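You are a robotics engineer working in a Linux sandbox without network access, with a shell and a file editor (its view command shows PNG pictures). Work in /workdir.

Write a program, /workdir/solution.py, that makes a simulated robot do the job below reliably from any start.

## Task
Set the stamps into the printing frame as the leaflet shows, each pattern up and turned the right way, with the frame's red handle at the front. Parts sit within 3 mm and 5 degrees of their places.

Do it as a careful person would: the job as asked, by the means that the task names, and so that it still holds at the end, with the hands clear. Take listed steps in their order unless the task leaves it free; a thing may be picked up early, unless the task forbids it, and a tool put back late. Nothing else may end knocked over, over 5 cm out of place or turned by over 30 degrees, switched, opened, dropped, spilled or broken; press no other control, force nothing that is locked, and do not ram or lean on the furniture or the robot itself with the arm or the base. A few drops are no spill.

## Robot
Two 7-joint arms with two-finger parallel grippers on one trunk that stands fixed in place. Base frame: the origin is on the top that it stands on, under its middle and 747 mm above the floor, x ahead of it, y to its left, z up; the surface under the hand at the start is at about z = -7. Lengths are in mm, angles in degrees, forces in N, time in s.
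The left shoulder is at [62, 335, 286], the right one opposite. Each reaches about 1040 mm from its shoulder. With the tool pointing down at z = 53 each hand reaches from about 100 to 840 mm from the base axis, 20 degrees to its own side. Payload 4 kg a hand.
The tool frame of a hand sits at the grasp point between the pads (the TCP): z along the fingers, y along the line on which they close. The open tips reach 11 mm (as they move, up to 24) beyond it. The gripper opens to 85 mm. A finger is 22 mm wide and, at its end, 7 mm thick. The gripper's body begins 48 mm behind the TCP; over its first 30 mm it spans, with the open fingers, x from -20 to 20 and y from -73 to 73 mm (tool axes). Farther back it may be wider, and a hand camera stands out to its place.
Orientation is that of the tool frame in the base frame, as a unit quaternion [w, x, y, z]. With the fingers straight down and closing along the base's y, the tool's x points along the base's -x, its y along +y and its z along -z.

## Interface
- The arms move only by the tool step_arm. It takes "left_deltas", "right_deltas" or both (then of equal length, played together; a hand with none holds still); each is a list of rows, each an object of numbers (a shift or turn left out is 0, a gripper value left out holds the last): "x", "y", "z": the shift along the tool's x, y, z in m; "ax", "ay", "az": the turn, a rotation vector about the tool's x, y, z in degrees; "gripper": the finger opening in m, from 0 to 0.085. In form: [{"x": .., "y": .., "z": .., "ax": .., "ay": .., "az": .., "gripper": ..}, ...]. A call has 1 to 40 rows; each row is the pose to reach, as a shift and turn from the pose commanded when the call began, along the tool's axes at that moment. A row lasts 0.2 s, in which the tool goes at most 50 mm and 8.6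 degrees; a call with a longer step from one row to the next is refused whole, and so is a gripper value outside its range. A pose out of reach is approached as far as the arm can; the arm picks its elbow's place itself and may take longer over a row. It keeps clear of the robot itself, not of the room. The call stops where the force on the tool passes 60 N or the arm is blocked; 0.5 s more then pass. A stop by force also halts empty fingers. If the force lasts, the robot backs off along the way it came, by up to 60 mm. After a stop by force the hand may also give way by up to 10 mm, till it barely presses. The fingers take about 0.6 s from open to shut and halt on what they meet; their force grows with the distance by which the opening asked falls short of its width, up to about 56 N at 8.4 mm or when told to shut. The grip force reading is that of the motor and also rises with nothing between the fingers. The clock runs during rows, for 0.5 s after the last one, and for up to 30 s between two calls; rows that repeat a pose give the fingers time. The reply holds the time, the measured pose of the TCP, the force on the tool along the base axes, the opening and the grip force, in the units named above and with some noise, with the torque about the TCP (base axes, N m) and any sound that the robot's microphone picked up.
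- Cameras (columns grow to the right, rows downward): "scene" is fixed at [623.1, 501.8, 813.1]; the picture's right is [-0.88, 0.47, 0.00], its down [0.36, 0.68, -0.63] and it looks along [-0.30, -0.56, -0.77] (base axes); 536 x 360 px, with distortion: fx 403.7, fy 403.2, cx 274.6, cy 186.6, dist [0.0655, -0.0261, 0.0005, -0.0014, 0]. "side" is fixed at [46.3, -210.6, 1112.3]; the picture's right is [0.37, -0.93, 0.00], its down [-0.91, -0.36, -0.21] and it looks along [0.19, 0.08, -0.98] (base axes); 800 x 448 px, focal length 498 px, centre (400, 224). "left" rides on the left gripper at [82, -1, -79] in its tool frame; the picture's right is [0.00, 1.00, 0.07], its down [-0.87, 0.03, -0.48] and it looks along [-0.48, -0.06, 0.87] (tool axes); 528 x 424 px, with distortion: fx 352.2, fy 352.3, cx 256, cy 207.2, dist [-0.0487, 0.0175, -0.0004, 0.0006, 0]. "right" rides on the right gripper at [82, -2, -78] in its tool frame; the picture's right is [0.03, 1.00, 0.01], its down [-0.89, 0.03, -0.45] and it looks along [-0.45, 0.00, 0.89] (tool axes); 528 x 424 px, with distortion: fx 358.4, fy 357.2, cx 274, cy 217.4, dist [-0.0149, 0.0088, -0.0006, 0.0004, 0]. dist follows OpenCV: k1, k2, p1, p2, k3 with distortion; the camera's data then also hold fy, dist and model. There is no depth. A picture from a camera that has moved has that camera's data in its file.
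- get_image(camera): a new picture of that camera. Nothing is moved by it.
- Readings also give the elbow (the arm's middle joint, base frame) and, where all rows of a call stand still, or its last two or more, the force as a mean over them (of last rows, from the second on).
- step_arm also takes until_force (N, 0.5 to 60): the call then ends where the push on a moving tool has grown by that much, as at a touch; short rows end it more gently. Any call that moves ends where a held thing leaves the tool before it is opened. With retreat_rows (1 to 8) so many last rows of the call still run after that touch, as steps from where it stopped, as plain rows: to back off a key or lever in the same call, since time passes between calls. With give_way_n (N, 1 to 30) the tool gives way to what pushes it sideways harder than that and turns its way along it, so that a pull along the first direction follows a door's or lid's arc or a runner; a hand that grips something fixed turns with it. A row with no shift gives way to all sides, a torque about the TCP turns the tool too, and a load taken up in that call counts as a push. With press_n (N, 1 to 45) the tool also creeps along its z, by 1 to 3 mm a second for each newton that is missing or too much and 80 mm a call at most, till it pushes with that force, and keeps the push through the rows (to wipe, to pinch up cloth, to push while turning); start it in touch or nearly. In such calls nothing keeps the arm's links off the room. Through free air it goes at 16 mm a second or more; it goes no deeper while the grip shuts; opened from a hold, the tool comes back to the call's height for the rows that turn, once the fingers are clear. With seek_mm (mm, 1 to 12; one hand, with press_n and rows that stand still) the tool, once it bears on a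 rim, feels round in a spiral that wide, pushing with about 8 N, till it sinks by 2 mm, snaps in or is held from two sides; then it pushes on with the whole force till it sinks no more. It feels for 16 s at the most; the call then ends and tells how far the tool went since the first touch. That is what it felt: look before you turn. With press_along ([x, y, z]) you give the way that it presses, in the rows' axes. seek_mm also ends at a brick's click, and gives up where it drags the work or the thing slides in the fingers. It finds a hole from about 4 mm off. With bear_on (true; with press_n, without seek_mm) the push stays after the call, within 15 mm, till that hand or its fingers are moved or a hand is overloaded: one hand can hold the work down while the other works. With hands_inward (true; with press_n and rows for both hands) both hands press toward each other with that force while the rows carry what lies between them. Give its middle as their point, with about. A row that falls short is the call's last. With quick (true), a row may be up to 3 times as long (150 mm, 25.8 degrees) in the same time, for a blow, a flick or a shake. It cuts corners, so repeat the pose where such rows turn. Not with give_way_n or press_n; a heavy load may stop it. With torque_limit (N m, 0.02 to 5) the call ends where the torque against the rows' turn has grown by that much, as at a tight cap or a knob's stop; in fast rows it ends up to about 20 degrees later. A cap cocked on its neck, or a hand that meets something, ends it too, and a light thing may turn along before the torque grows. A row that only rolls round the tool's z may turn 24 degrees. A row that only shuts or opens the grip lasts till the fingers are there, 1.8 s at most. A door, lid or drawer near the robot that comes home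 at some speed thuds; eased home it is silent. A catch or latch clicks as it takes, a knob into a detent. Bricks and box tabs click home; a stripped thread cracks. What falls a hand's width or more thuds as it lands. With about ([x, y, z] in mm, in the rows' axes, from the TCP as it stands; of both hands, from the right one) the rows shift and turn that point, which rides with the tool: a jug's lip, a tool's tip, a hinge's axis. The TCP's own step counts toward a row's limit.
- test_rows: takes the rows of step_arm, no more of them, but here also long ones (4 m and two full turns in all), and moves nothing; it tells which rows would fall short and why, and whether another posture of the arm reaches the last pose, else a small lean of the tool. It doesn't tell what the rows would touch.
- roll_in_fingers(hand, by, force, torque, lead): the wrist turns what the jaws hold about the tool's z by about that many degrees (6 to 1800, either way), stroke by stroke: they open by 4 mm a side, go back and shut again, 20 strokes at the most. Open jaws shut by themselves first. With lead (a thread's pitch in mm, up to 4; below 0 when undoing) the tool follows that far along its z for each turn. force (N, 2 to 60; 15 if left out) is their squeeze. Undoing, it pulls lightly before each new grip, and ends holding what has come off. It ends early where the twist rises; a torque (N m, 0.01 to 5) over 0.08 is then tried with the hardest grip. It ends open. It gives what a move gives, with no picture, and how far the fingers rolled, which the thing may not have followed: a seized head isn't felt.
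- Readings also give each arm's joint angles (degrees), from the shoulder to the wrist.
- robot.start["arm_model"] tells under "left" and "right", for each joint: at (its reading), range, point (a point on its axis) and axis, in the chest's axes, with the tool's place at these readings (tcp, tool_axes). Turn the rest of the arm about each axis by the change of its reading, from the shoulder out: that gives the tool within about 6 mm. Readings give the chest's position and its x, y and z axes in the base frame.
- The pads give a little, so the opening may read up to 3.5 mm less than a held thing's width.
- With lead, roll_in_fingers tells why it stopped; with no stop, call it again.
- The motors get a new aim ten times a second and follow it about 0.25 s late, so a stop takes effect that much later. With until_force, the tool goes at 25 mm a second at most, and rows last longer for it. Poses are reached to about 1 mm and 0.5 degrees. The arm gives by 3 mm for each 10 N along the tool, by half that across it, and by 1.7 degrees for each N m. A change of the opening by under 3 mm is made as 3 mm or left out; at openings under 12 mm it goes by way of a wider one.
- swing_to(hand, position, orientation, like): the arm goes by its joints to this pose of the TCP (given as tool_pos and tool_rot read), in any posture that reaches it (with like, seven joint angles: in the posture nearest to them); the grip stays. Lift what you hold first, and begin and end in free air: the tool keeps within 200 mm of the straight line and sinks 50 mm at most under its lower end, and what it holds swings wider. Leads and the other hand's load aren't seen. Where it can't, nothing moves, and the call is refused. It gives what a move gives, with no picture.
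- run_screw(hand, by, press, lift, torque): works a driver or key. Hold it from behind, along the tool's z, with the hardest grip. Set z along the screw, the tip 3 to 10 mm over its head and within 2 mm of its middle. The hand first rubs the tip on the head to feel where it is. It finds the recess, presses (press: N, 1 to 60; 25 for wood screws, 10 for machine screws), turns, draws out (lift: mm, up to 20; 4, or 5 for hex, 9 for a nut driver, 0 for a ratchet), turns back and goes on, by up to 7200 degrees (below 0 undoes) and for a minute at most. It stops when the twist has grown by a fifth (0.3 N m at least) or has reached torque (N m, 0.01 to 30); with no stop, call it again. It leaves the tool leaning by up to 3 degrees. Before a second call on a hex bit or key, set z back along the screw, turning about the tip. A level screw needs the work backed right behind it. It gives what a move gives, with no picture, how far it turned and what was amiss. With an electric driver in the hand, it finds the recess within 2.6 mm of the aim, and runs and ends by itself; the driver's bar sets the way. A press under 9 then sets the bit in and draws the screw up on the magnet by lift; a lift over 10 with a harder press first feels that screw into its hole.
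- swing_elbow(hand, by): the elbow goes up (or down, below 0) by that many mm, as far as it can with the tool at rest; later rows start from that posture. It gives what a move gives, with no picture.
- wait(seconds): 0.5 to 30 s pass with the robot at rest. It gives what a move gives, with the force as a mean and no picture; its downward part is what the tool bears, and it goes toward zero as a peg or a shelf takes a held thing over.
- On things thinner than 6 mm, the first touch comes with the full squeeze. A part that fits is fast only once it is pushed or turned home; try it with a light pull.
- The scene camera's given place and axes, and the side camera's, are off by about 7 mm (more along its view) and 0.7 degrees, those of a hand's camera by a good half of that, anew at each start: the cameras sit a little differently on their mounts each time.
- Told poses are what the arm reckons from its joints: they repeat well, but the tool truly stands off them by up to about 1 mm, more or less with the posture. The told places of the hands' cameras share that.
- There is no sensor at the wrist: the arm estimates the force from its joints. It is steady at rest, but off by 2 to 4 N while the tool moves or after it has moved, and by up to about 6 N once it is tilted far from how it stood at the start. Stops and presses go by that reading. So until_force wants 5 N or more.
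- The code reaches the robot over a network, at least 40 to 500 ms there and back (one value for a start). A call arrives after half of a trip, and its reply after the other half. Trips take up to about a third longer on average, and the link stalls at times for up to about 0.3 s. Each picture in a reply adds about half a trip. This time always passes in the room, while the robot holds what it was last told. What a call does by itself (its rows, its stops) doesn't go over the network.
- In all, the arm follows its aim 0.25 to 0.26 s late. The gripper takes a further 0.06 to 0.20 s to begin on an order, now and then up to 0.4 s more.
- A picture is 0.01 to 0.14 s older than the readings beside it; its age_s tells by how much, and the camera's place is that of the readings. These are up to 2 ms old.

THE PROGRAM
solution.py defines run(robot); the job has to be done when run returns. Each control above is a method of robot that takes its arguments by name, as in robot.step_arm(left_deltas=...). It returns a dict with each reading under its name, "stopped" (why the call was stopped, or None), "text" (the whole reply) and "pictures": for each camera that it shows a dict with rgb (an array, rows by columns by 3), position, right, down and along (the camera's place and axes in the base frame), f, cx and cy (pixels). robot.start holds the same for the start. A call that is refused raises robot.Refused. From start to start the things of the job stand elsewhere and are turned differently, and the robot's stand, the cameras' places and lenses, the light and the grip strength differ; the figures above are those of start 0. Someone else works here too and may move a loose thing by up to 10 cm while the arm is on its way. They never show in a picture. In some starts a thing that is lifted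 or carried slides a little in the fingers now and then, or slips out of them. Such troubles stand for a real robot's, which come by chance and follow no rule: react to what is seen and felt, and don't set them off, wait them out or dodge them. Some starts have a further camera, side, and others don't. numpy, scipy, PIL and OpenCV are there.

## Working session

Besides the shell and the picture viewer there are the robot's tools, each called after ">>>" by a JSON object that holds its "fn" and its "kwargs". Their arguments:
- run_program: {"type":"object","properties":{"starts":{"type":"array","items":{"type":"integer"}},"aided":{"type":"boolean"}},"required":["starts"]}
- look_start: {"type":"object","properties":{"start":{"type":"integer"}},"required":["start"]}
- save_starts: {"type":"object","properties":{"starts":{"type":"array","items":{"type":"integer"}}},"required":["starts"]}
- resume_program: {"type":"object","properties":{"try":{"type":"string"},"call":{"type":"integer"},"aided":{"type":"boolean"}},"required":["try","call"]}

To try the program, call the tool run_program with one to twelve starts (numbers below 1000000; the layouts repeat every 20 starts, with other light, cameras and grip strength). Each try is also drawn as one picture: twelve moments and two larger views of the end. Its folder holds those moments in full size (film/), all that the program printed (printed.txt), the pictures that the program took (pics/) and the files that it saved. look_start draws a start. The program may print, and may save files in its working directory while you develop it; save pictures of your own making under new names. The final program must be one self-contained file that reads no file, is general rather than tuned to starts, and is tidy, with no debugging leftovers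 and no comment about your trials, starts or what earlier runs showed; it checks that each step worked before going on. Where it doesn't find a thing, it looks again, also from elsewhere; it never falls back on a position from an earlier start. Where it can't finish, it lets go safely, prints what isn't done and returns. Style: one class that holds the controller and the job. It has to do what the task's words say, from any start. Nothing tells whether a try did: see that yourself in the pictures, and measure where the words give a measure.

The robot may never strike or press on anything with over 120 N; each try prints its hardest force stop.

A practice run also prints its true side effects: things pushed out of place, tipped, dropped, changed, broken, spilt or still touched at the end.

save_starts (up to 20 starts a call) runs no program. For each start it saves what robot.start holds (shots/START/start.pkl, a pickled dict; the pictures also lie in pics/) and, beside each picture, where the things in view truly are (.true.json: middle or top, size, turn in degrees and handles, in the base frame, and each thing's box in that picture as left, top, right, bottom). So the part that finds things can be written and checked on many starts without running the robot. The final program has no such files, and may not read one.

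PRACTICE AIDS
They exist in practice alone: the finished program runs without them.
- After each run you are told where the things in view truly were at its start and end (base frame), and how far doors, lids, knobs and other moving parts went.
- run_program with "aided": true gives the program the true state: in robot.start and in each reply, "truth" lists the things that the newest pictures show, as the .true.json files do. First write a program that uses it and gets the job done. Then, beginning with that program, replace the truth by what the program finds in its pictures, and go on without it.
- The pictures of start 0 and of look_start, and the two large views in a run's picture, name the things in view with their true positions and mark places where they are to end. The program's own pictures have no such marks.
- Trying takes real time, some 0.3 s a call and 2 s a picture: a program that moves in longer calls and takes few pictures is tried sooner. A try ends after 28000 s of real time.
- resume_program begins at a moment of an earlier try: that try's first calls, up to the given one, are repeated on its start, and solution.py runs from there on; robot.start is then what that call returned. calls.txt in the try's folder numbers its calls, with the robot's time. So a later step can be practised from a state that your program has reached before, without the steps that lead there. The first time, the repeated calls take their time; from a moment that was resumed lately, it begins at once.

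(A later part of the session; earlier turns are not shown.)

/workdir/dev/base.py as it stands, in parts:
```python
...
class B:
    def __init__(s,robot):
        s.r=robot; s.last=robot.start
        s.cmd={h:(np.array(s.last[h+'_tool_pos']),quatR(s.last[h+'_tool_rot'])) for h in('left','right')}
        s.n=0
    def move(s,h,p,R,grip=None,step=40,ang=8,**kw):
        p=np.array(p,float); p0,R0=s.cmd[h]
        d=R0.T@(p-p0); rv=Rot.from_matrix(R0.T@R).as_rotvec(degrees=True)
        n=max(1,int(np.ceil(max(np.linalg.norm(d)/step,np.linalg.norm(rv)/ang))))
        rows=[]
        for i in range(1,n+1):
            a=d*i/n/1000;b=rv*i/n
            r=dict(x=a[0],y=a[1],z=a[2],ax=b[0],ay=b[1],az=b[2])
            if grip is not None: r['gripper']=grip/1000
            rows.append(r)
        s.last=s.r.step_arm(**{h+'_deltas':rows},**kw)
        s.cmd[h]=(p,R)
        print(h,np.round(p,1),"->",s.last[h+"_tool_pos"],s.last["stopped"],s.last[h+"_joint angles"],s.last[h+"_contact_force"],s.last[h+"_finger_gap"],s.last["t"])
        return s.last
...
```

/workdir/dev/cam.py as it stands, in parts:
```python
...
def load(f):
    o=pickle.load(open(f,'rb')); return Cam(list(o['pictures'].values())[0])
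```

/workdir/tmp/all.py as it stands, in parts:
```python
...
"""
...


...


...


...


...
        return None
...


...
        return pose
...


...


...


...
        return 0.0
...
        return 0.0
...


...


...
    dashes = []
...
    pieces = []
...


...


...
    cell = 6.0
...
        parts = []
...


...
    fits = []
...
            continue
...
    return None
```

```bash
cd /workdir; mkdir -p src; cat > src/a_geom.py <<'E'
"""Sets the stamps and border strips into the printing frame as the leaflet shows.

Lengths are in mm and angles in degrees. Poses are 4 x 4 matrices in the base frame.
The shapes below are proportions: their true size is measured in the pictures.
"""
import itertools
from types import SimpleNamespace as Record

import cv2
import numpy as np
from scipy import ndimage, optimize
from scipy.sparse.csgraph import connected_components
from scipy.spatial.transform import Rotation

HANDS = ("left", "right")
UP = np.array([0.0, 0.0, 1.0])
TOOL_DOWN = np.diag([-1.0, 1.0, -1.0])

# A piece (stamp or strip) has its origin in the middle of its underside.
WOOD_TOP, PLATE_TOP, RELIEF_TOP = 22.0, 23.5, 25.5
STAMP_HALF, STRIP_HALF = (18.0, 18.0), (98.4, 8.0)
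DASH_PITCH, DASHES = 24.3, 8
SYMMETRY = {"chevron": 360, "bar": 180, "cross": 90, "dot": 90, "diamond": 90, "strip": 180}
STAMPS = [kind for kind in SYMMETRY if kind != "strip"]

# The frame has its origin in the middle of its top face and its handle toward -y.
FRAME_HALF, FRAME_HEIGHT, POCKET_DEPTH, PLAY = (111.0, 121.0), 24.0, 8.0, 0.6
HANDLE_HALF, HANDLE_OUT = 34.0, 12.0
CELLS = [(40.2 * column, 55.2 * row) for row in (1, 0, -1) for column in range(-2, 3)]
SLOTS = [(0.0, 100.4), (0.0, -100.4)]


# ---------------------------------------------------------------- geometry

def turn(x=0.0, y=0.0, z=0.0):
    return Rotation.from_rotvec([x, y, z], degrees=True).as_matrix()


def turn_of(rotation):
    return Rotation.from_matrix(rotation[..., :3, :3]).as_rotvec(degrees=True)


def make_pose(place=(0, 0, 0), rotation=np.eye(3)):
    pose = np.eye(4)
    pose[:3, :3], pose[:3, 3] = rotation, place
    return pose


def inverse(pose):
    return make_pose(-pose[:3, :3].T @ pose[:3, 3], pose[:3, :3].T)


def shifted(pose, shift):
    return make_pose(shift) @ pose


def transform(pose, points):
    return np.asarray(points, float) @ pose[:3, :3].T + pose[:3, 3]


def heading(vector):
    return np.degrees(np.arctan2(vector[1], vector[0]))


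def wrap(angle, period=360):
    return (angle + period / 2) % period - period / 2


def apart(first, second):
    """Level distance between two poses."""
    return np.linalg.norm(first[:2, 3] - second[:2, 3])


def grid(xs, ys, z=0.0):
    x, y = np.meshgrid(xs, ys)
    return np.stack([x, y, np.full_like(x, z, dtype=float)], -1)


def corners(low, high):
    return np.array(list(itertools.product(*zip(low, high))), float)


def rectangle(half_x, half_y, x=0.0, y=0.0):
    return np.array([[-1, -1], [1, -1], [1, 1], [-1, 1]]) * [half_x, half_y] + [x, y]


# ---------------------------------------------------------------- shapes

def half_size(kind):
    return np.array(STRIP_HALF if kind == "strip" else STAMP_HALF)


def piece_box(kind):
    x, y = half_size(kind)
    return np.array([[-x, -y, 0.0], [x, y, RELIEF_TOP]])


def relief(kind):
    """Outlines of the white pattern, anticlockwise; a hole runs clockwise."""
    arrow = np.array([[0.8, 0], [-10.8, 13.7], [-13.8, 11.3], [-4.5, 0], [-13.8, -11.3], [-10.8, -13.7]])
    rhombus = np.array([[1.0, 0], [0, 1], [-1, 0], [0, -1]])
    arm = np.array([[3.6, -3.6], [14.1, -3.6], [14.1, 3.6]])
    return {
        "chevron": [arrow, arrow + [13.1, 0]],
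        "bar": [rectangle(13.5, 2.4, 0, y) for y in (-10, 0, 10)],
        "cross": [np.vstack([arm @ turn(z=90 * i)[:2, :2].T for i in range(4)])],
        "dot": [rectangle(4.2, 4.2, x, y) for x in (-8, 8) for y in (-8, 8)],
        "diamond": [15.3 * rhombus, 9.7 * rhombus[::-1]],
        "strip": [rectangle(7.7, 2.6, DASH_PITCH * (i - (DASHES - 1) / 2)) for i in range(DASHES)],
    }[kind]


def pattern(kind, points):
    """Whiteness (0 to 1) of a piece's face at these points of it, slightly blurred."""
    middle, zoom = np.array([440, 120]), 4
    canvas = np.zeros(2 * middle[::-1], np.uint8)
    cv2.fillPoly(canvas, [np.round(line * zoom + middle).astype(np.int32) for line in relief(kind)], 1)
    canvas = cv2.GaussianBlur(canvas.astype(np.float32), None, 0.8 * zoom)
    return sample(canvas, points[..., :2] * zoom + middle)


def edges(outline, z, step, side=0, bright=0, wall=0.0, slack=0.0):
    """Points along an outline, one a row: place (3), tangent (3), side, bright, wall, slack.

    side: 1 if the edge shows only where the wall under it faces the camera, -1 if only where it doesn't.
    bright: 1 if the inside is the brighter, -1 if the darker. wall, slack: doubt in its height and place.
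    """
    rows = []
    for start, end in zip(outline, np.roll(outline, -1, axis=0)):
        length = np.linalg.norm(end - start)
        along = (end - start) / length
        count = max(1, round((length - 2) / step))
        for distance in 1 + (np.arange(count) + 0.5) / count * (length - 2):
            rows.append([*(start + along * distance), z, *along, 0, side, bright, wall, slack])
    return np.array(rows)


def piece_edges(kind):
    plate, rise = rectangle(*(half_size(kind) - 0.5)), (RELIEF_TOP - PLATE_TOP) / 2
    parts = [edges(plate, PLATE_TOP, 3, side=-1, bright=-1),
             edges(plate, WOOD_TOP, 3, side=1, bright=-1),
             edges(rectangle(*half_size(kind)), 0.5, 3, side=1, slack=0.2)]
    for line in relief(kind):
        parts.append(edges(line, RELIEF_TOP, 2.5, side=-1, bright=1))
        parts.append(edges(line, RELIEF_TOP - rise, 2.5, side=1, bright=1, wall=rise))
    return np.vstack(parts)


def frame_edges():
    parts = [edges(rectangle(*FRAME_HALF), 0, 4, side=-1),
             edges(rectangle(*FRAME_HALF), -FRAME_HEIGHT, 4, side=1, slack=0.3)]
    for x, y in SLOTS:
        parts.append(edges(rectangle(*(half_size("strip") + PLAY), x, y)[::-1], 0, 4))
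    for x, y in CELLS:
        pocket = rectangle(*(half_size("dot") + PLAY), x, y)[::-1]
        floor = edges(pocket, -POCKET_DEPTH, 4, side=1, slack=0.4)
        under_brass = (floor[:, 3] == 0) & (np.abs(floor[:, 0]) < STRIP_HALF[0])
        parts += [edges(pocket, 0, 4), floor[under_brass]]
    return np.vstack(parts)


EDGES = {kind: piece_edges(kind) for kind in SYMMETRY}
FRAME_EDGES = frame_edges()


def tip_reach(gap):
    """How far the finger tips reach beyond the TCP at this opening."""
    return np.sqrt(57.15 ** 2 - (gap / 2 - 5.4) ** 2) - 32.8


def hand_boxes(gap):
    """Boxes (low corner, high corner) in the tool frame round the hand; the fingers come first."""
    tip, pad = tip_reach(gap), gap / 2
    boxes = []
    for low, high in (((-11, pad, tip - 18), (11, pad + 7.5, tip)),
                      ((-11, pad, tip - 40), (11, pad + 16, tip - 18)),
                      ((-19, 0, -78), (19, max(58, pad + 33), tip - 40))):
        boxes += [(low, high), ((low[0], -high[1], low[2]), (high[0], -low[1], high[2]))]
    return boxes + [((-38, -44, -135), (38, 44, -70)), ((-68, -25, -130), (-38, 25, -75)),
                    ((38, -24, -130), (110, 24, -70)), ((-42, -42, -350), (42, 42, -135)),
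                    ((42, -48, -195), (90, 48, -135))]


E
cat > src/b_vision.py <<'E'
# ---------------------------------------------------------------- pictures

def sample(image, pixels):
    pixels = np.asarray(pixels, np.float32)
    flat = pixels.reshape(-1, pixels.shape[-2] if pixels.ndim > 2 else 1, 2)
    values = cv2.remap(image, flat, None, cv2.INTER_LINEAR)
    return values.reshape(pixels.shape[:-1] + image.shape[2:])


def told_camera(picture):
    axes = np.array([picture["right"], picture["down"], picture["along"]]).T
    return make_pose(picture["position"], Rotation.from_matrix(axes).as_matrix())


def make_view(picture):
    """A picture with its camera; 'free' marks the pixels that the hand doesn't hide."""
    rgb = cv2.GaussianBlur(picture["rgb"].astype(np.float32), None, 0.6)
    free = np.zeros(rgb.shape[:2], np.float32)
    free[3:-3, 3:-3] = 1
    return Record(rgb=rgb, grey=rgb.mean(2), red=np.log((rgb[..., 0] + 8) / (rgb[..., 1] + 8)), free=free,
                  told=told_camera(picture), camera=told_camera(picture),
                  focal=np.array([picture["f"], picture.get("fy", picture["f"])]),
                  centre=np.array([picture["cx"], picture["cy"]]) - 0.5,
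                  dist=np.array(picture.get("dist", np.zeros(5))))


def project(view, points, camera=None):
    local = transform(inverse(view.camera if camera is None else camera), points)
    depth = np.maximum(local[..., 2], 1.0)
    x, y = np.clip(local[..., 0] / depth, -9, 9), np.clip(local[..., 1] / depth, -9, 9)
    k1, k2, p1, p2, k3 = view.dist
    r2 = np.minimum(x * x + y * y, 2.0)
    gain = 1 + r2 * (k1 + r2 * (k2 + r2 * k3))
    bent = np.stack([x * gain + 2 * p1 * x * y + p2 * (r2 + 2 * x * x),
                     y * gain + 2 * p2 * x * y + p1 * (r2 + 2 * y * y)], -1)
    return bent * view.focal + view.centre


def in_sight(view, points):
    return sample(view.free, project(view, points)) > 0.99


def hiding(view, solids, rim=3):
    """The view with these solids (each given by its corners) masked out."""
    free = view.free.copy()
    for points in solids:
        hull = cv2.convexHull(np.round(project(view, points)).astype(np.int32))
        cv2.fillConvexPoly(free, hull, 0)
        cv2.polylines(free, [hull], True, 0, 2 * rim)
    return Record(**{**vars(view), "free": free})


def plan_view(view, z, cell):
    """The part of the level plane z that the view shows: its points, their pixels and which are in sight."""
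    eye = view.camera[:3, 3]
    span = np.linspace(-1.6, 1.6, 65) * (eye[2] - z)
    rough = grid(eye[0] + span, eye[1] + span, z)
    rough = np.vstack([rough[in_sight(view, rough)], eye])
    low, high = rough.min(0) - 20, rough.max(0) + 20
    points = grid(np.arange(low[0], high[0], cell), np.arange(low[1], high[1], cell), z)
    pixels = project(view, points)
    return points, pixels, sample(view.free, pixels) > 0.99


def correlation(first, second):
    first, second = first - first.mean(), second - second.mean()
    return float((first * second).sum() / (np.linalg.norm(first) * np.linalg.norm(second) + 1e-6))


def peaks(score, least, spacing):
    rows, columns = np.nonzero((score > least) & (score == ndimage.maximum_filter(score, spacing)))
    return sorted(zip(rows, columns), key=lambda at: -score[at])


# ---------------------------------------------------------------- fitting shapes to edges

def edge_profiles(view, model, pose, scale, reach):
    """The picture's contrast across each visible model edge, and how the edge moves with the pose."""
    points = transform(pose, model[:, :3] * scale)
    tangents = model[:, 3:6] @ pose[:3, :3].T
    facing = (np.cross(tangents, pose[:3, 2]) * (view.camera[:3, 3] - points)).sum(1)
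    wanted = model[:, 6] * facing >= 0
    keep = wanted & in_sight(view, points)
    if keep.sum() < 20:
        return None
    model, points, tangents = model[keep], points[keep], tangents[keep]
    pixels = project(view, points)
    along = project(view, points + tangents) - pixels
    along /= np.linalg.norm(along, axis=1, keepdims=True) + 1e-9
    outward = along[:, ::-1] * [-1, 1]
    slide = np.stack([((project(view, points + axis) - pixels) * outward).sum(1) for axis in pose[:3, :3].T], 1)
    half = int(2 * reach * np.median(np.linalg.norm(slide, axis=1))) + 6
    offsets = np.arange(-half - 1, half + 2) / 2
    across = pixels[:, None] + offsets[:, None] * outward[:, None]
    colour = sum(sample(view.rgb, across + step * along[:, None]) for step in (-1.2, 0, 1.2)) / 3
    change = colour[:, :-2] - colour[:, 2:]
    bright = model[:, 7:8]
    contrast = np.where(bright == 0, np.sqrt((change ** 2).mean(2)), np.maximum(bright * change.mean(2), 0))
    contrast *= sample(view.free, across[:, 1:-1]) > 0.5
    strength = contrast ** 2 / (contrast ** 2 + (1.5 + 0.06 * colour[:, 1:-1].mean(2)) ** 2)
    doubt = np.hypot(model[:, 8] * slide[:, 2], model[:, 9] * np.linalg.norm(slide, axis=1))
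    return Record(model=model, contrast=contrast, strength=strength, half=half, doubt=doubt,
                  shown=keep.sum() / wanted.sum(),
                  slope=np.hstack([slide, np.radians(np.cross(model[:, :3] * scale, slide))]))


def nudged(pose, step):
    return pose @ make_pose(step[:3], turn(*step[3:6]))


def search_edges(view, model, pose, scale, steps, blur):
    """The pose, of those that these steps (shift and turn, one a row) lead to, whose edges show best."""
    size = np.abs(model[:, :2]).max() * scale
    reach = np.abs(steps[:, :3]).max() * 1.5 + np.radians(np.abs(steps[:, 3:]).max()) * size
    seen = edge_profiles(view, model[::max(1, len(model) // 700)], pose, scale, reach)
    if seen is None:
        return pose
    width = 2 * blur * np.median(np.linalg.norm(seen.slope[:, :3], axis=1))
    strength = ndimage.gaussian_filter1d(seen.strength, width, axis=1)
    index = np.clip(np.round(2 * seen.slope @ steps.T).astype(int) + seen.half, 0, 2 * seen.half)
    return nudged(pose, steps[np.take_along_axis(strength, index, 1).sum(0).argmax()])


def lattice(spans, counts):
    """Steps for search_edges: 2 * count + 1 values within each of the six spans."""
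    axes = [np.linspace(-span, span, 2 * count + 1) for span, count in zip(spans, counts)]
    return np.stack(np.meshgrid(*axes), -1).reshape(-1, 6)


def fit_edges(view, model, pose, scale, freedom, reaches=(2.0, 1.0)):
    """Refines a pose; freedom is how far each of its three shifts and three turns may be off."""
    prior = np.diag(1 / np.maximum([*freedom, 0.2], 1e-4) ** 2)
    total = np.zeros(7)
    for reach in reaches:
        seen = edge_profiles(view, model, pose, scale, reach)
        if seen is None:
            return Record(pose=pose, quality=0.0, shown=0.0, points=np.empty((0, 3)))
        before, at, after = seen.contrast[:, :-2], seen.contrast[:, 1:-1], seen.contrast[:, 2:]
        ridge = (at > before) & (at >= after)
        fraction = np.where(ridge, (after - before) / np.maximum(2 * (2 * at - before - after), 1e-6), 0)
        places = (np.arange(1, 2 * seen.half) - seen.half + fraction) / 2
        merit = ridge * seen.strength[:, 1:-1] * np.sqrt(at / (at.max(1, keepdims=True) + 1e-6))
        slope = np.hstack([seen.slope, seen.model[:, 7:8]])  # the last unknown: how far white bleeds into black
        step = np.zeros(7)
        for spread in np.geomspace(seen.half / 4, 0.45, 8):
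            variance = spread ** 2 + seen.doubt ** 2
            miss = places - (slope @ step)[:, None]
            pull = merit * np.exp(-miss ** 2 / (2 * variance[:, None]))
            aim = (pull * places).sum(1) / (pull.sum(1) + 1e-9)
            weighted = slope.T * (pull.sum(1) / (pull.sum(1) + 0.15) / (4 * variance))
            step = np.linalg.solve(weighted @ slope + prior, weighted @ aim - prior @ total)
        pose = nudged(pose, step)
        total[:6] += step[:6]
    near = np.abs(places - (slope @ step)[:, None]) < 0.9 + seen.doubt[:, None]
    found = (merit * near).max(1) > 0.25
    return Record(pose=pose, quality=found.mean(), shown=seen.shown, points=seen.model[found, :3])


# ---------------------------------------------------------------- finding things

def likeness(view, kind, pose, scale):
    """How well (up to 1) the view shows this piece's white pattern on black at this pose."""
    x, y = half_size(kind) - 2.5
    face = grid(np.linspace(-x, x, int(1.5 * x)), np.linspace(-y, y, int(1.5 * y)), RELIEF_TOP - 0.5)
    points = transform(pose, face * scale)
    seen = in_sight(view, points)
    if seen.mean() < 0.3 or (view.camera[:3, 3] - points[0, 0]) @ pose[:3, 2] < 0:
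        return 0.0
    grey, white = sample(view.grey, project(view, points))[seen], pattern(kind, face)[seen]
    if np.average(grey, weights=white ** 2 + 1e-9) < 1.3 * np.average(grey, weights=(1 - white) ** 2):
        return 0.0
    return correlation(np.sqrt(grey), white)


def fit_piece(view, kind, pose, scale, freedom=(4, 4, 0.5, 0, 0, 6), reaches=(3.0, 1.0)):
    piece = fit_edges(view, EDGES[kind], pose, scale, freedom, reaches)
    piece.kind, piece.likeness = kind, likeness(view, kind, piece.pose, scale)
    piece.good = piece.likeness > 0.72 and piece.quality > 0.62
    return piece


def stamp_guesses(points, grey, seen, cell):
    """Kind, place and heading wherever the plan view resembles a stamp's pattern."""
    span = np.arange(-11, 12) * cell
    patch = grid(span, span)
    disc = (np.linalg.norm(patch, axis=2) < 16.3).astype(np.float32)
    mean, square = (cv2.filter2D(image, -1, disc / disc.sum()) for image in (grey, grey * grey))
    spread = np.sqrt((np.maximum(square - mean ** 2, 0) + (0.03 * mean) ** 2 + 1e-3) * disc.sum())
    options = [(kind, yaw) for kind in STAMPS for yaw in range(0, SYMMETRY[kind], 10)]
    best, choice = np.zeros_like(grey), np.zeros(grey.shape, int)
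    for number, (kind, yaw) in enumerate(options):
        template = pattern(kind, patch @ turn(z=yaw))
        template = (template - np.average(template, weights=disc)) * disc
        score = cv2.filter2D(grey, -1, template / np.linalg.norm(template))
        choice[score > best] = number
        best = np.maximum(best, score)
    best *= (cv2.filter2D(seen.astype(np.float32), -1, disc / disc.sum()) > 0.9) / spread
    return [(options[choice[at]][0], points[at], options[choice[at]][1]) for at in peaks(best, 0.6, 11)[:60]]


def strip_guesses(view, points, grey, seen, cell, scale):
    """Kind, place and heading wherever white dashes line up so that only one place of a strip explains them."""
    ground = cv2.morphologyEx(grey, cv2.MORPH_OPEN, cv2.getStructuringElement(cv2.MORPH_ELLIPSE, (9, 9)))
    top = cv2.dilate(grey, np.ones((5, 5), np.uint8))
    labels, _ = ndimage.label(seen & (grey > 1.2 * ground) & (grey > (ground + top) / 2))
    dashes = []
    for number, box in enumerate(ndimage.find_objects(labels), 1):
        blob = points[box][labels[box] == number]
        if 45 < len(blob) * cell ** 2 < 160:
            spread, axes = np.linalg.eigh(np.cov(blob.T / scale))
            if 3.6 < np.sqrt(spread[2]) < 5.8 and spread[1] < 6.5:
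                dashes.append((blob.mean(0), axes[:, 2]))
    if not dashes:
        return []
    middles, axes = map(np.array, zip(*dashes))
    between = (middles[:, None] - middles) / scale
    length = np.linalg.norm(between, axis=2)
    linked = (np.abs(length - DASH_PITCH) < 3.5) & (np.abs((between * axes).sum(2)) > 0.95 * length)
    count, chains = connected_components(linked & linked.T)
    guesses = []
    for chain in (middles[chains == number] for number in range(count)):
        if not 3 <= len(chain) <= DASHES:
            continue
        axis = np.linalg.svd(chain - chain.mean(0))[2][0]
        pitch, missing = axis * DASH_PITCH * scale, DASHES - len(chain)
        beyond = chain.mean(0) + np.outer([-1, 1], pitch) * (len(chain) / 2 + 0.85)
        ends = in_sight(view, beyond)
        if not missing or ends.sum() == 1:
            guesses.append(("strip", chain.mean(0) + pitch * missing / 2 * (1 if ends[0] else -1), heading(axis)))
    return guesses


def find_pieces(view, floor, scale, freedom=(4, 4, 0.5, 0, 0, 6)):
    """The pieces that lie pattern up at about this height."""
    cell, rise = 1.5, (RELIEF_TOP - 0.5) * scale
    points, pixels, seen = plan_view(view, floor + rise, cell * scale)
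    blur = 0.4 * cell * view.focal[0] / (view.camera[2, 3] - floor)
    grey = np.sqrt(sample(cv2.GaussianBlur(view.grey, None, blur), pixels))
    pieces = []
    for kind, place, yaw in (strip_guesses(view, points, grey, seen, cell, scale)
                             + stamp_guesses(points, grey, seen, cell)):
        pose = make_pose(place - rise * UP, turn(z=yaw))
        if all(apart(pose, other.pose) > 22 * scale for other in pieces):
            piece = fit_piece(view, kind, pose, scale, freedom)
            if piece.good:
                pieces.append(piece)
    return pieces


def handle_redness(view, pose, scale):
    """How much redder than the wood the handle's place is; None where it's out of sight."""
    handle = transform(pose, grid(np.linspace(-26, 26, 9), -FRAME_HALF[1] - np.array([4, 7, 10]), -4) * scale)
    wood = transform(pose, grid(np.linspace(-100, 100, 21), [-115, -83, -28, 28, 83, 115]) * scale)
    handle, wood = (sample(view.red, project(view, at))[in_sight(view, at)] for at in (handle, wood))
    return np.percentile(handle, 75) - np.median(wood) if len(handle) > 8 and len(wood) > 8 else None


def frame_guesses(view, top, scale):
    """Poses at which the plan view has a brown patch of the frame's size on a paler ground."""
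    cell = 6.0
    points, pixels, seen = plan_view(view, top, cell)
    seen = seen.astype(np.float32)
    red = sample(cv2.GaussianBlur(view.red - 0.25 * np.log(view.grey + 8), None, 2), pixels) * seen
    span = np.arange(-34, 35) * cell / scale
    best, choice = np.zeros_like(red), np.zeros_like(red)
    for yaw in range(0, 90, 5):
        out = np.abs(grid(span, span) @ turn(z=yaw)).max(2) - np.mean(FRAME_HALF)
        parts = []
        for zone in (out < 0, (out > -30) & (out < 0), (out > 8) & (out < 30)):
            kernel = zone.astype(np.float32) / zone.sum()
            share = cv2.filter2D(seen, -1, kernel, borderType=cv2.BORDER_CONSTANT)
            parts.append((cv2.filter2D(red, -1, kernel, borderType=cv2.BORDER_CONSTANT) / (share + 1e-4), share))
        (whole, _), (rim, rim_share), (ground, ground_share) = parts
        score = ((whole + rim) / 2 - ground) * (np.minimum(rim_share, ground_share) > 0.45)
        choice[score > best] = yaw
        best = np.maximum(best, score)
    return [make_pose(points[at], turn(z=choice[at] + quarter)) for at in peaks(best, 0.08, 15)[:3]
            for quarter in (0, 90)]


def find_frame(view, top, scale):
    """The frame's fit, or None. Its distance from the camera is as uncertain as the scale."""
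    fits = []
    for pose in frame_guesses(view, top, scale):
        sight = pose[:3, :3].T @ (view.camera[:3, 3] - pose[:3, 3])
        for spans, counts, blur in (((21, 21, 0.12, 0, 0, 6), (7, 7, 4, 0, 0, 3), 2.0),
                                    ((4, 4, 0.03, 0, 0, 2), (4, 4, 3, 0, 0, 3), 0.8)):
            steps = lattice(spans, counts)
            steps[:, :3] = steps[:, :3] * [1, 1, 0] + steps[:, 2:3] * sight
            pose = search_edges(view, FRAME_EDGES, pose, scale, steps, blur)
        fits.append(fit_edges(view, FRAME_EDGES, pose, scale, (5, 5, 8, 0.7, 0.7, 2)))
    for fit in sorted(fits, key=lambda fit: -fit.quality):
        if fit.quality < 0.5 or fit.shown < 0.4:
            continue
        ways = [fit.pose, fit.pose @ make_pose(rotation=turn(z=180))]
        redness = [handle_redness(view, way, scale) or 0 for way in ways]
        if max(redness) > 0.25:
            return fit_edges(view, FRAME_EDGES, ways[np.argmax(redness)], scale, (5, 5, 8, 0.7, 0.7, 2), (1.0,))
    return None


E
cat > dev/lib.py <<'E'
import pickle,json,glob,time,sys
src=''.join(open(f).read() for f in sorted(glob.glob('/workdir/src/*.py')))
exec(compile(src,'/workdir/tmp/all.py','exec')); open('/workdir/tmp/all.py','w').write(src)
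np.set_printoptions(precision=2,suppress=True,linewidth=170)
def quatR(q): return Rotation.from_quat([q[1],q[2],q[3],q[0]]).as_matrix()
def startview(s,h):
    d=pickle.load(open(f'/workdir/shots/{s}/start.pkl','rb'))
    v=make_view(d['pictures'][h]); tool=make_pose(d[h+'_tool_pos'],quatR(d[h+'_tool_rot']))
    return v,inverse(tool)@v.told
def loadview(f,s,gap=85):
    o=pickle.load(open(f,'rb')); h=list(o['pictures'])[0]
    v=make_view(o['pictures'][h]); v.hand=h; v.mount=startview(s,h)[1]; v.tool=v.told@inverse(v.mount)
    if 'last' in o: gap=o['last'][h+'_finger_gap']
    return hiding(v,[transform(v.tool,corners(*b)) for b in hand_boxes(gap)[:6]],8)
def draw(v,items,z=2):
    im=cv2.resize((v.rgb*(0.55+0.45*v.free[...,None]))[:,:,::-1].clip(0,255).astype(np.uint8),None,fx=z,fy=z,interpolation=cv2.INTER_CUBIC)
    for fit,scale,label in items:
        if len(fit.points):
            for p in project(v,transform(fit.pose,fit.points*scale)): cv2.circle(im,tuple(np.round((p+.5)*z-.5).astype(int)),1 if z>1.5 else 0,(0,255,0),-1)
        cv2.putText(im,label,tuple((project(v,fit.pose[:3,3])*z).astype(int)),0,.4,(0,255,255),1)
    return im
def sheet(ims,n,name):
    ims=ims+[np.zeros_like(ims[0])]*(-len(ims)%n)
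    cv2.imwrite(name,np.vstack([np.hstack(ims[i:i+n]) for i in range(0,len(ims),n)]))
E
cat > dev/t5.py <<'E'
from lib import *
ims=[]
for i in [0,1,7,8,11,12]:
    v=loadview(f'runs/005_start17/a{i:02d}.pkl',17)
    t=time.time(); f=find_frame(v,19,1.0); t1=time.time(); P=find_pieces(v,-3,1.0,(4,4,10,0,0,6)); t2=time.time()
    print(i,f and (f.pose[:3,3],heading(f.pose[:,0]).round(1),round(f.quality,2),round(f.shown,2)),round(t1-t,2),round(t2-t1,2))
    for p in P: print('   ',p.kind,p.pose[:3,3],heading(p.pose[:,0]).round(1),round(p.quality,2),round(p.likeness,2))
    ims.append(draw(v,([(f,1,'frame')] if f else [])+[(p,1,p.kind) for p in P],1))
sheet(ims,3,'tmp/a.png')
E
python3 dev/t5.py
```

```text
0 (array([375.8 , -30.49,  17.35]), np.float64(-90.3), np.float64(0.96), np.float64(0.99)) 0.36 0.48
    bar [ 334.84 -210.67   -6.09] 21.9 0.99 0.97
    chevron [352.53 158.79  -5.52] -59.4 0.89 0.95
    chevron [268.61 163.03  -4.02] -138.6 0.89 0.94
    bar [257.86 251.3   -4.49] 39.4 0.82 0.94
    chevron [ 422.31 -186.85   -6.93] -166.2 0.98 0.96
1 (array([376.89, -30.36,  17.32]), np.float64(-90.1), np.float64(0.98), np.float64(1.0)) 0.42 0.5
    chevron [268.93 162.05  -3.68] -138.9 0.98 0.94
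    chevron [353.17 158.37  -5.58] -60.0 0.93 0.93
    chevron [ 423.19 -186.35   -6.14] -166.2 1.0 0.93
7 (array([373.29, -32.03,  16.97]), np.float64(-90.1), np.float64(0.94), np.float64(0.98)) 0.31 0.5
    chevron [137.79  49.13  -3.48] 6.3 0.87 0.94
    diamond [219.96 125.06  -6.49] 11.7 0.84 0.91
    chevron [265.27 161.25  -5.35] -138.9 0.9 0.89
    bar [254.74 247.42  -4.06] 38.0 0.89 0.88
    bar [331.54 257.52  -4.9 ] 8.6 0.96 0.76
8 (array([371.83, -35.32,  17.12]), np.float64(-90.1), np.float64(0.93), np.float64(1.0)) 0.51 0.41
    cross [ 191.65 -141.23   -3.12] 49.5 0.87 0.97
    chevron [134.78  47.38  -6.04] 6.6 0.92 0.88
    chevron [347.87 153.16  -6.41] -59.8 0.89 0.84
11 (array([373.02, -36.25,  17.17]), np.float64(-90.1), np.float64(0.9), np.float64(0.73)) 0.24 0.39
    chevron [135.36  46.21  -6.44] 6.8 0.83 0.8
    chevron [348.71 153.53  -7.62] -59.5 0.88 0.85
12 (array([372.82, -36.3 ,  17.17]), np.float64(-90.1), np.float64(0.9), np.float64(0.73)) 0.24 0.4
    chevron [348.53 153.45  -7.62] -59.4 0.88 0.85
    chevron [135.27  46.06  -6.38] 6.2 0.88 0.8
```

View /workdir/tmp/a.png

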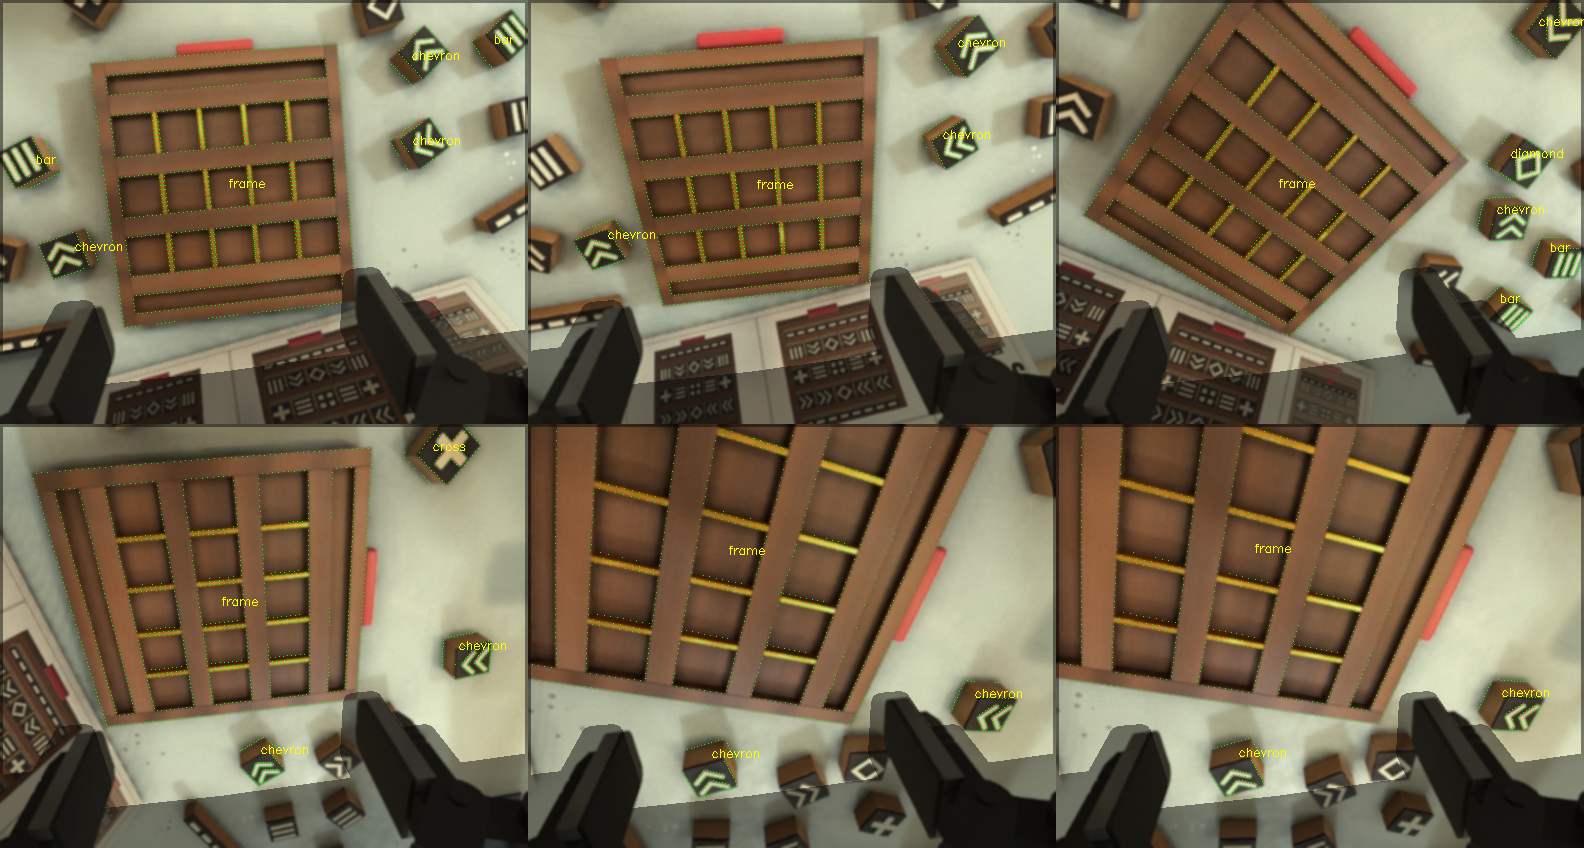

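```bash
cd /workdir; python3 - <<'E'
p='src/a_geom.py'; s=open(p).read()
s=s.replace("((-19, 0, -78), (19, max(58, pad + 33), tip - 40))):","((-17, pad, tip - 62), (17, pad + 33, tip - 40)),\n                      ((-19, 0, -78), (19, max(60, pad + 31), -48))):")
open(p,'w').write(s)
E
cat >> src/b_vision.py <<'E'
def calibrate(sightings, table, scale):
    """Hand camera corrections, table height and scale that best explain all sightings together.

    A sighting holds a view, the number of the thing seen, its rough pose, points of it and their pixels.
    """
    views = list({id(seen.view): seen.view for seen in sightings}.values())
    numbers = {id(view): number for number, view in enumerate(views)}
    things = {seen.thing: [*seen.pose[:2, 3], heading(seen.pose[:, 0])] for seen in sightings}
    start = np.concatenate([[table, scale], np.zeros(6 * (2 + len(views))), *things.values()])
    doubt = np.concatenate([[12, 0.1], np.tile([4, 4, 4, 0.45, 0.45, 0.45], 2),
                            np.tile([0.35, 0.35, 0.35, 0.04, 0.04, 0.04], len(views)),
                            np.tile([50, 50, 5], len(things))])

    def unpack(change):
        values = start + change * doubt
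        end = 2 + 6 * (2 + len(views))
        steps = [nudged(np.eye(4), step) for step in values[2:end].reshape(-1, 6)]
        places = {thing: make_pose((x, y, values[0]), turn(z=yaw))
                  for thing, (x, y, yaw) in zip(things, values[end:].reshape(-1, 3))}
        return Record(table=values[0], scale=values[1], mounts=dict(zip(HANDS, steps)), sway=steps[2:], places=places)

    def misses(change):
        guess = unpack(change)
        cameras = [view.told @ guess.mounts[view.hand] @ sway for view, sway in zip(views, guess.sway)]
        errors = np.concatenate([
            (project(seen.view, transform(guess.places[seen.thing], seen.points * guess.scale),
                     cameras[numbers[id(seen.view)]]) - seen.pixels).ravel() / 0.3 for seen in sightings])
        return np.concatenate([errors / (1 + (errors / 3) ** 2) ** 0.3, change])

    result = optimize.least_squares(misses, np.zeros(len(start)), max_nfev=40, ftol=1e-4)
    found = unpack(result.x)
    found.error = 0.3 * np.median(np.abs(result.fun[:-len(start)]))
    return found


def sighting(view, fit, scale, thing):
    """What calibrate needs of a fit: some points of the thing, with z from the table up, and their pixels."""
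    if hasattr(fit, "kind"):
        points, lift = np.array([[*fit.points[:, :2].mean(0) * (fit.kind == "strip"), RELIEF_TOP - 1]]), 0
    else:
        points, lift = fit.points[::len(fit.points) // 16], FRAME_HEIGHT
    return Record(view=view, thing=thing, pose=fit.pose, points=points + lift * UP,
                  pixels=project(view, transform(fit.pose, points * scale)))


E
cat > dev/t6.py <<'E'
from lib import *
def ba(V,table=-5,scale=1.0):
    for it in range(2):
        S=[];marks=[];fr=None;fits=[]
        for v in V:
            if fr is None: f=find_frame(v,table+24*scale,scale)
            else:
                p=search_edges(v,FRAME_EDGES,fr,scale,lattice((10,10,8,0,0,1),(8,8,3,0,0,1)),1.0); f=fit_edges(v,FRAME_EDGES,p,scale,(5,5,8,.7,.7,2))
                if f.quality<.7 or f.shown<.2: f=None
            if f: 
                if fr is None: fr=f.pose
                S.append(sighting(v,f,scale,'f')); fits.append((v,f))
            for p in find_pieces(v,fr[2,3]-24*scale,scale,(4,4,8,0,0,6)):
                k=[i for i,m in enumerate(marks) if apart(m,p.pose)<25]
                if not k: marks.append(p.pose);k=[len(marks)-1]
                if p.kind!='strip':S.append(sighting(v,p,scale,k[0]))
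                fits.append((v,p))
        t=time.time(); c=calibrate(S,table,scale); print(len(S),round(time.time()-t,1),c.table,c.scale,c.error,[(m[:3,3],turn_of(m)) for m in c.mounts.values()],c.places['f'][:3,3],heading(c.places['f'][:,0]))
        table,scale=c.table,c.scale
        for v in V: v.camera=v.told@c.mounts[v.hand]
    print(np.array([np.r_[s[:3,3],turn_of(s)] for s in c.sway]).std(0))
    for v,s in zip({id(x.view):x.view for x in S}.values(),c.sway): v.camera=v.camera@s
    return c,fits
V=[loadview(f'runs/005_start17/a{i:02d}.pkl',17) for i in range(15)]
c1,f1=ba(V)
print([tuple(m[:2,3].round(1).tolist()) for m in c1.places.values()])
V=[loadview(f'runs/003_start0/a{i}.pkl',0) for i in range(5)]+[loadview(f'runs/006_start0/a{i:02d}.pkl',0) for i in [0,1,2,3,4,5,6,7,11,15]]
c2,f2=ba(V,-7,.955)
pickle.dump([(c1,f1),(c2,f2)],open('tmp/fits.pkl','wb'))
E
python3 dev/t6.py
```

```text
49 2.9 -3.539093344258279 0.9985981244824516 0.030242983600057952 [(array([-0., -0.,  0.]), array([ 0., -0.,  0.])), (array([-1.73,  1.24, -2.7 ]), array([-0.13, -0.56,  0.42]))] [376.75 -35.52  -3.54] -90.74949024332555
48 3.8 -3.547116747888511 0.9986132974631067 0.02977022085812206 [(array([-0.,  0., -0.]), array([0., 0., 0.])), (array([-1.74,  1.24, -2.7 ]), array([-0.13, -0.56,  0.42]))] [376.75 -35.52  -3.55] -90.74512680948365
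[0.07 0.07 0.09 0.01 0.02 0.01]
[(376.8, -35.5), (334.2, -216.3), (261.2, 246.5), (422.2, -192.6), (270.9, 159.1), (355.0, 153.3), (225.5, 122.4), (141.4, 49.1), (338.1, 255.2), (194.6, -139.6), (178.0, 196.5)]
27 1.9 -7.450328700017042 0.9541580175935829 0.02029634695450883 [(array([-0.03,  2.41,  4.64]), array([-0.01, -0.06,  0.31])), (array([1.53, 0.54, 0.98]), array([-0.18, -0.4 , -0.1 ]))] [372.22 -41.28  -7.45] -93.23429823990881
27 2.3 -7.474236633561747 0.9541896468314846 0.022789706761680135 [(array([-0.05,  2.43,  4.66]), array([-0.01, -0.06,  0.31])), (array([1.54, 0.51, 0.99]), array([-0.18, -0.41, -0.09]))] [372.21 -41.27  -7.47] -93.2386073372387
[0.08 0.11 0.05 0.01 0.01 0.01]
```

```bash
cd /workdir; cat > dev/t7.py <<'E'
from lib import *
from collections import defaultdict
G=defaultdict(list)
def resid(v,model,pose,scale):
    s=edge_profiles(v,model,pose,scale,1.0)
    if s is None: return
    b,a,c=s.contrast[:,:-2],s.contrast[:,1:-1],s.contrast[:,2:]
    ridge=(a>b)&(a>=c); fr=np.where(ridge,(c-b)/np.maximum(2*(2*a-b-c),1e-6),0)
    pl=(np.arange(1,2*s.half)-s.half+fr)/2
    m=ridge*a*np.exp(-pl**2/18); k=m.argmax(1); i=np.arange(len(k))
    for row,r,st,sl in zip(s.model,pl[i,k],s.strength[i,k+1]*ridge[i,k],s.slope):
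        if st>.4:
            n=np.array([row[4],-row[3]])
            yield row,r,sl[:2]@n,sl[2],n
for c,F in pickle.load(open('tmp/fits.pkl','rb')):
    for v,f in F:
        if np.linalg.norm(v.camera[:3,3]-f.pose[:3,3])>260: continue
        if hasattr(f,'kind'):
            p=f.pose.copy(); top=p[:3,3]+24.5*c.scale*UP; e=v.camera[:3,3]; top=e+(top-e)*(c.table+24.5*c.scale-e[2])/(top[2]-e[2]); p[:3,3]=top-24.5*c.scale*UP
            p=fit_piece(v,f.kind,p,c.scale,(4,4,0,0,0,6)).pose
            for row,r,a,b,n in resid(v,EDGES[f.kind],p,c.scale):
                name=f.kind if row[2]>24 or f.kind=='strip' else 'stamp'
                G[(name,round(row[2],1),int(row[6]),round(row[:2]@n,1))].append((r,a,b))
        else:
            for row,r,a,b,n in resid(v,FRAME_EDGES,f.pose,c.scale):
                G[('frame'+('x' if abs(n[0])>.5 else 'y'),round(row[2],1),int(b<0),round(row[:2]@n,1))].append((r,a,b))
for k in sorted(G):
    d=np.array(G[k])
    if len(d)<8: continue
    w=np.ones(len(d))
    for _ in range(8):
        x=np.linalg.lstsq(d[:,1:]*w[:,None],d[:,0]*w,rcond=None)[0]; w=1/np.sqrt(1+((d[:,0]-d[:,1:]@x)/.25)**2)
    print(k[0],*[float(q) for q in k[1:]],'n',len(d),'med %.2f'%np.median(d[:,0]/d[:,1]),'out,dz',x)
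E
python3 dev/t7.py | awk '{printf "%-75s", $0; if (NR%2==0) print ""}'
```

```text
bar 24.5 1.0 -7.6 n 30 med -0.19 out,dz [-0.1   1.21]                      bar 24.5 1.0 2.4 n 10 med -0.50 out,dz [ -454.48 -1116.5 ]                 
bar 24.5 1.0 12.4 n 10 med -0.22 out,dz [-1300.1  -3806.07]                bar 25.5 -1.0 -7.6 n 10 med -0.05 out,dz [ 25.62 -68.43]                   
bar 25.5 -1.0 2.4 n 30 med -0.06 out,dz [-0.09  0.23]                      bar 25.5 -1.0 12.4 n 30 med -0.03 out,dz [-0.06  0.29]                     
bar 25.5 -1.0 13.5 n 9 med -0.11 out,dz [-0.2   0.57]                      chevron 24.5 1.0 -6.6 n 25 med -0.07 out,dz [0.02 1.34]                    
chevron 24.5 1.0 0.6 n 18 med -0.19 out,dz [-0.04  1.38]                   chevron 24.5 1.0 3.5 n 10 med -0.04 out,dz [-0.91 -2.22]                   
chevron 24.5 1.0 10.6 n 18 med -0.47 out,dz [-0.07  1.57]                  chevron 25.5 -1.0 -6.6 n 15 med 0.14 out,dz [-0.13  0.82]                  
chevron 25.5 -1.0 0.6 n 28 med -0.01 out,dz [-0.05  0.2 ]                  chevron 25.5 -1.0 3.5 n 28 med -0.04 out,dz [-0.09  0.51]                  
chevron 25.5 -1.0 10.6 n 30 med 0.01 out,dz [-0.06  0.22]                  cross 24.5 1.0 3.6 n 41 med -0.66 out,dz [0.11 2.  ]                       
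cross 24.5 1.0 14.1 n 12 med -0.11 out,dz [-0.03  1.49]                    cross 25.5 -1.0 3.6 n 77 med 0.05 out,dz [-0.07  0.67]                     
cross 25.5 -1.0 14.1 n 24 med 0.07 out,dz [0.01 0.37]                      diamond 24.5 1.0 -6.9 n 30 med -0.13 out,dz [-0.03  1.63]                  
diamond 24.5 1.0 10.8 n 16 med -0.51 out,dz [0.09 1.97]                    diamond 25.5 -1.0 -6.9 n 10 med 0.07 out,dz [-0.17  0.68]                  
diamond 25.5 -1.0 10.8 n 42 med -0.04 out,dz [-0.08  0.45]                 dot 24.5 1.0 -3.8 n 42 med -0.11 out,dz [-0.07  1.62]                      
dot 25.5 -1.0 12.2 n 42 med -0.04 out,dz [-0.07  0.31]                     framex -24.0 1.0 111.0 n 39 med 0.80 out,dz [2727.34 3660.62]              
framex -8.0 1.0 -58.8 n 398 med -0.30 out,dz [-0.16  0.1 ]                 framex -8.0 1.0 -18.6 n 392 med -0.46 out,dz [-0.47 -0.28]                 
framex -8.0 1.0 21.6 n 182 med -1.22 out,dz [-1.4  -0.54]                  framex -8.0 1.0 61.8 n 70 med -0.44 out,dz [-1.08 -0.59]                   
framex 0.0 0.0 -99.0 n 11 med 0.06 out,dz [-4732.17  4787.73]              framex 0.0 0.0 -58.8 n 89 med 0.11 out,dz [0.07 0.21]                      
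framex 0.0 0.0 -18.6 n 182 med 0.06 out,dz [ 0.56 -2.39]                   framex 0.0 0.0 21.6 n 405 med 0.03 out,dz [ 0.06 -0.09]                    
framex 0.0 0.0 61.8 n 453 med 0.01 out,dz [-0.01  0.08]                    framex 0.0 0.0 111.0 n 670 med 0.10 out,dz [ 0.17 -0.1 ]                   
framex 0.0 1.0 -99.0 n 470 med 0.10 out,dz [ 0.05 -0.1 ]                   framex 0.0 1.0 -58.8 n 439 med 0.15 out,dz [ 0.05 -0.27]                   
framex 0.0 1.0 -18.6 n 408 med 0.15 out,dz [ 0.05 -0.36]                   framex 0.0 1.0 21.6 n 182 med 0.15 out,dz [ 0.08 -0.19]                    
framex 0.0 1.0 61.8 n 70 med 0.08 out,dz [ 0.07 -0.  ]                     framey -24.0 1.0 121.0 n 85 med 0.04 out,dz [0.13 1.8 ]                    
framey 0.0 0.0 -109.0 n 94 med 0.05 out,dz [ 0.12 -0.15]                   framey 0.0 0.0 -73.8 n 166 med 0.18 out,dz [ 0.21 -0.11]                   
framey 0.0 0.0 -18.6 n 320 med 0.07 out,dz [-0.07  0.32]                   framey 0.0 0.0 36.6 n 522 med 0.09 out,dz [0.05 0.15]                      
framey 0.0 0.0 91.8 n 590 med -0.04 out,dz [-0.26  0.44]                   framey 0.0 0.0 121.0 n 698 med 0.18 out,dz [0.04 0.2 ]                     
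framey 0.0 1.0 -109.0 n 674 med 0.20 out,dz [ 0.09 -0.2 ]                  framey 0.0 1.0 -73.8 n 650 med 0.05 out,dz [-0.14 -0.43]                   
framey 0.0 1.0 -18.6 n 599 med 0.02 out,dz [-0.07 -0.22]                   framey 0.0 1.0 36.6 n 286 med 0.02 out,dz [-0.09 -0.28]                    
framey 0.0 1.0 91.8 n 94 med 0.17 out,dz [-0.14 -0.43]                     stamp 0.5 1.0 18.0 n 174 med -0.27 out,dz [-0.28  0.04]                    
stamp 22.0 1.0 17.5 n 187 med 0.29 out,dz [ 0.05 -0.65]                    stamp 23.5 -1.0 17.5 n 428 med -0.05 out,dz [-0.02 -0.16]                  
strip 0.5 1.0 8.0 n 89 med -0.33 out,dz [-0.03  1.15]                      strip 22.0 1.0 7.5 n 77 med 0.27 out,dz [ 0.09 -0.56]                      
strip 23.5 -1.0 7.5 n 337 med -0.06 out,dz [-0.08  0.13]                   strip 23.5 -1.0 97.9 n 20 med -0.43 out,dz [ 0.6  -2.14]                   
strip 24.5 1.0 2.6 n 126 med -0.06 out,dz [-0.08 -0.23]                    strip 25.5 -1.0 2.6 n 126 med 0.03 out,dz [-0.04  0.46]                    
```

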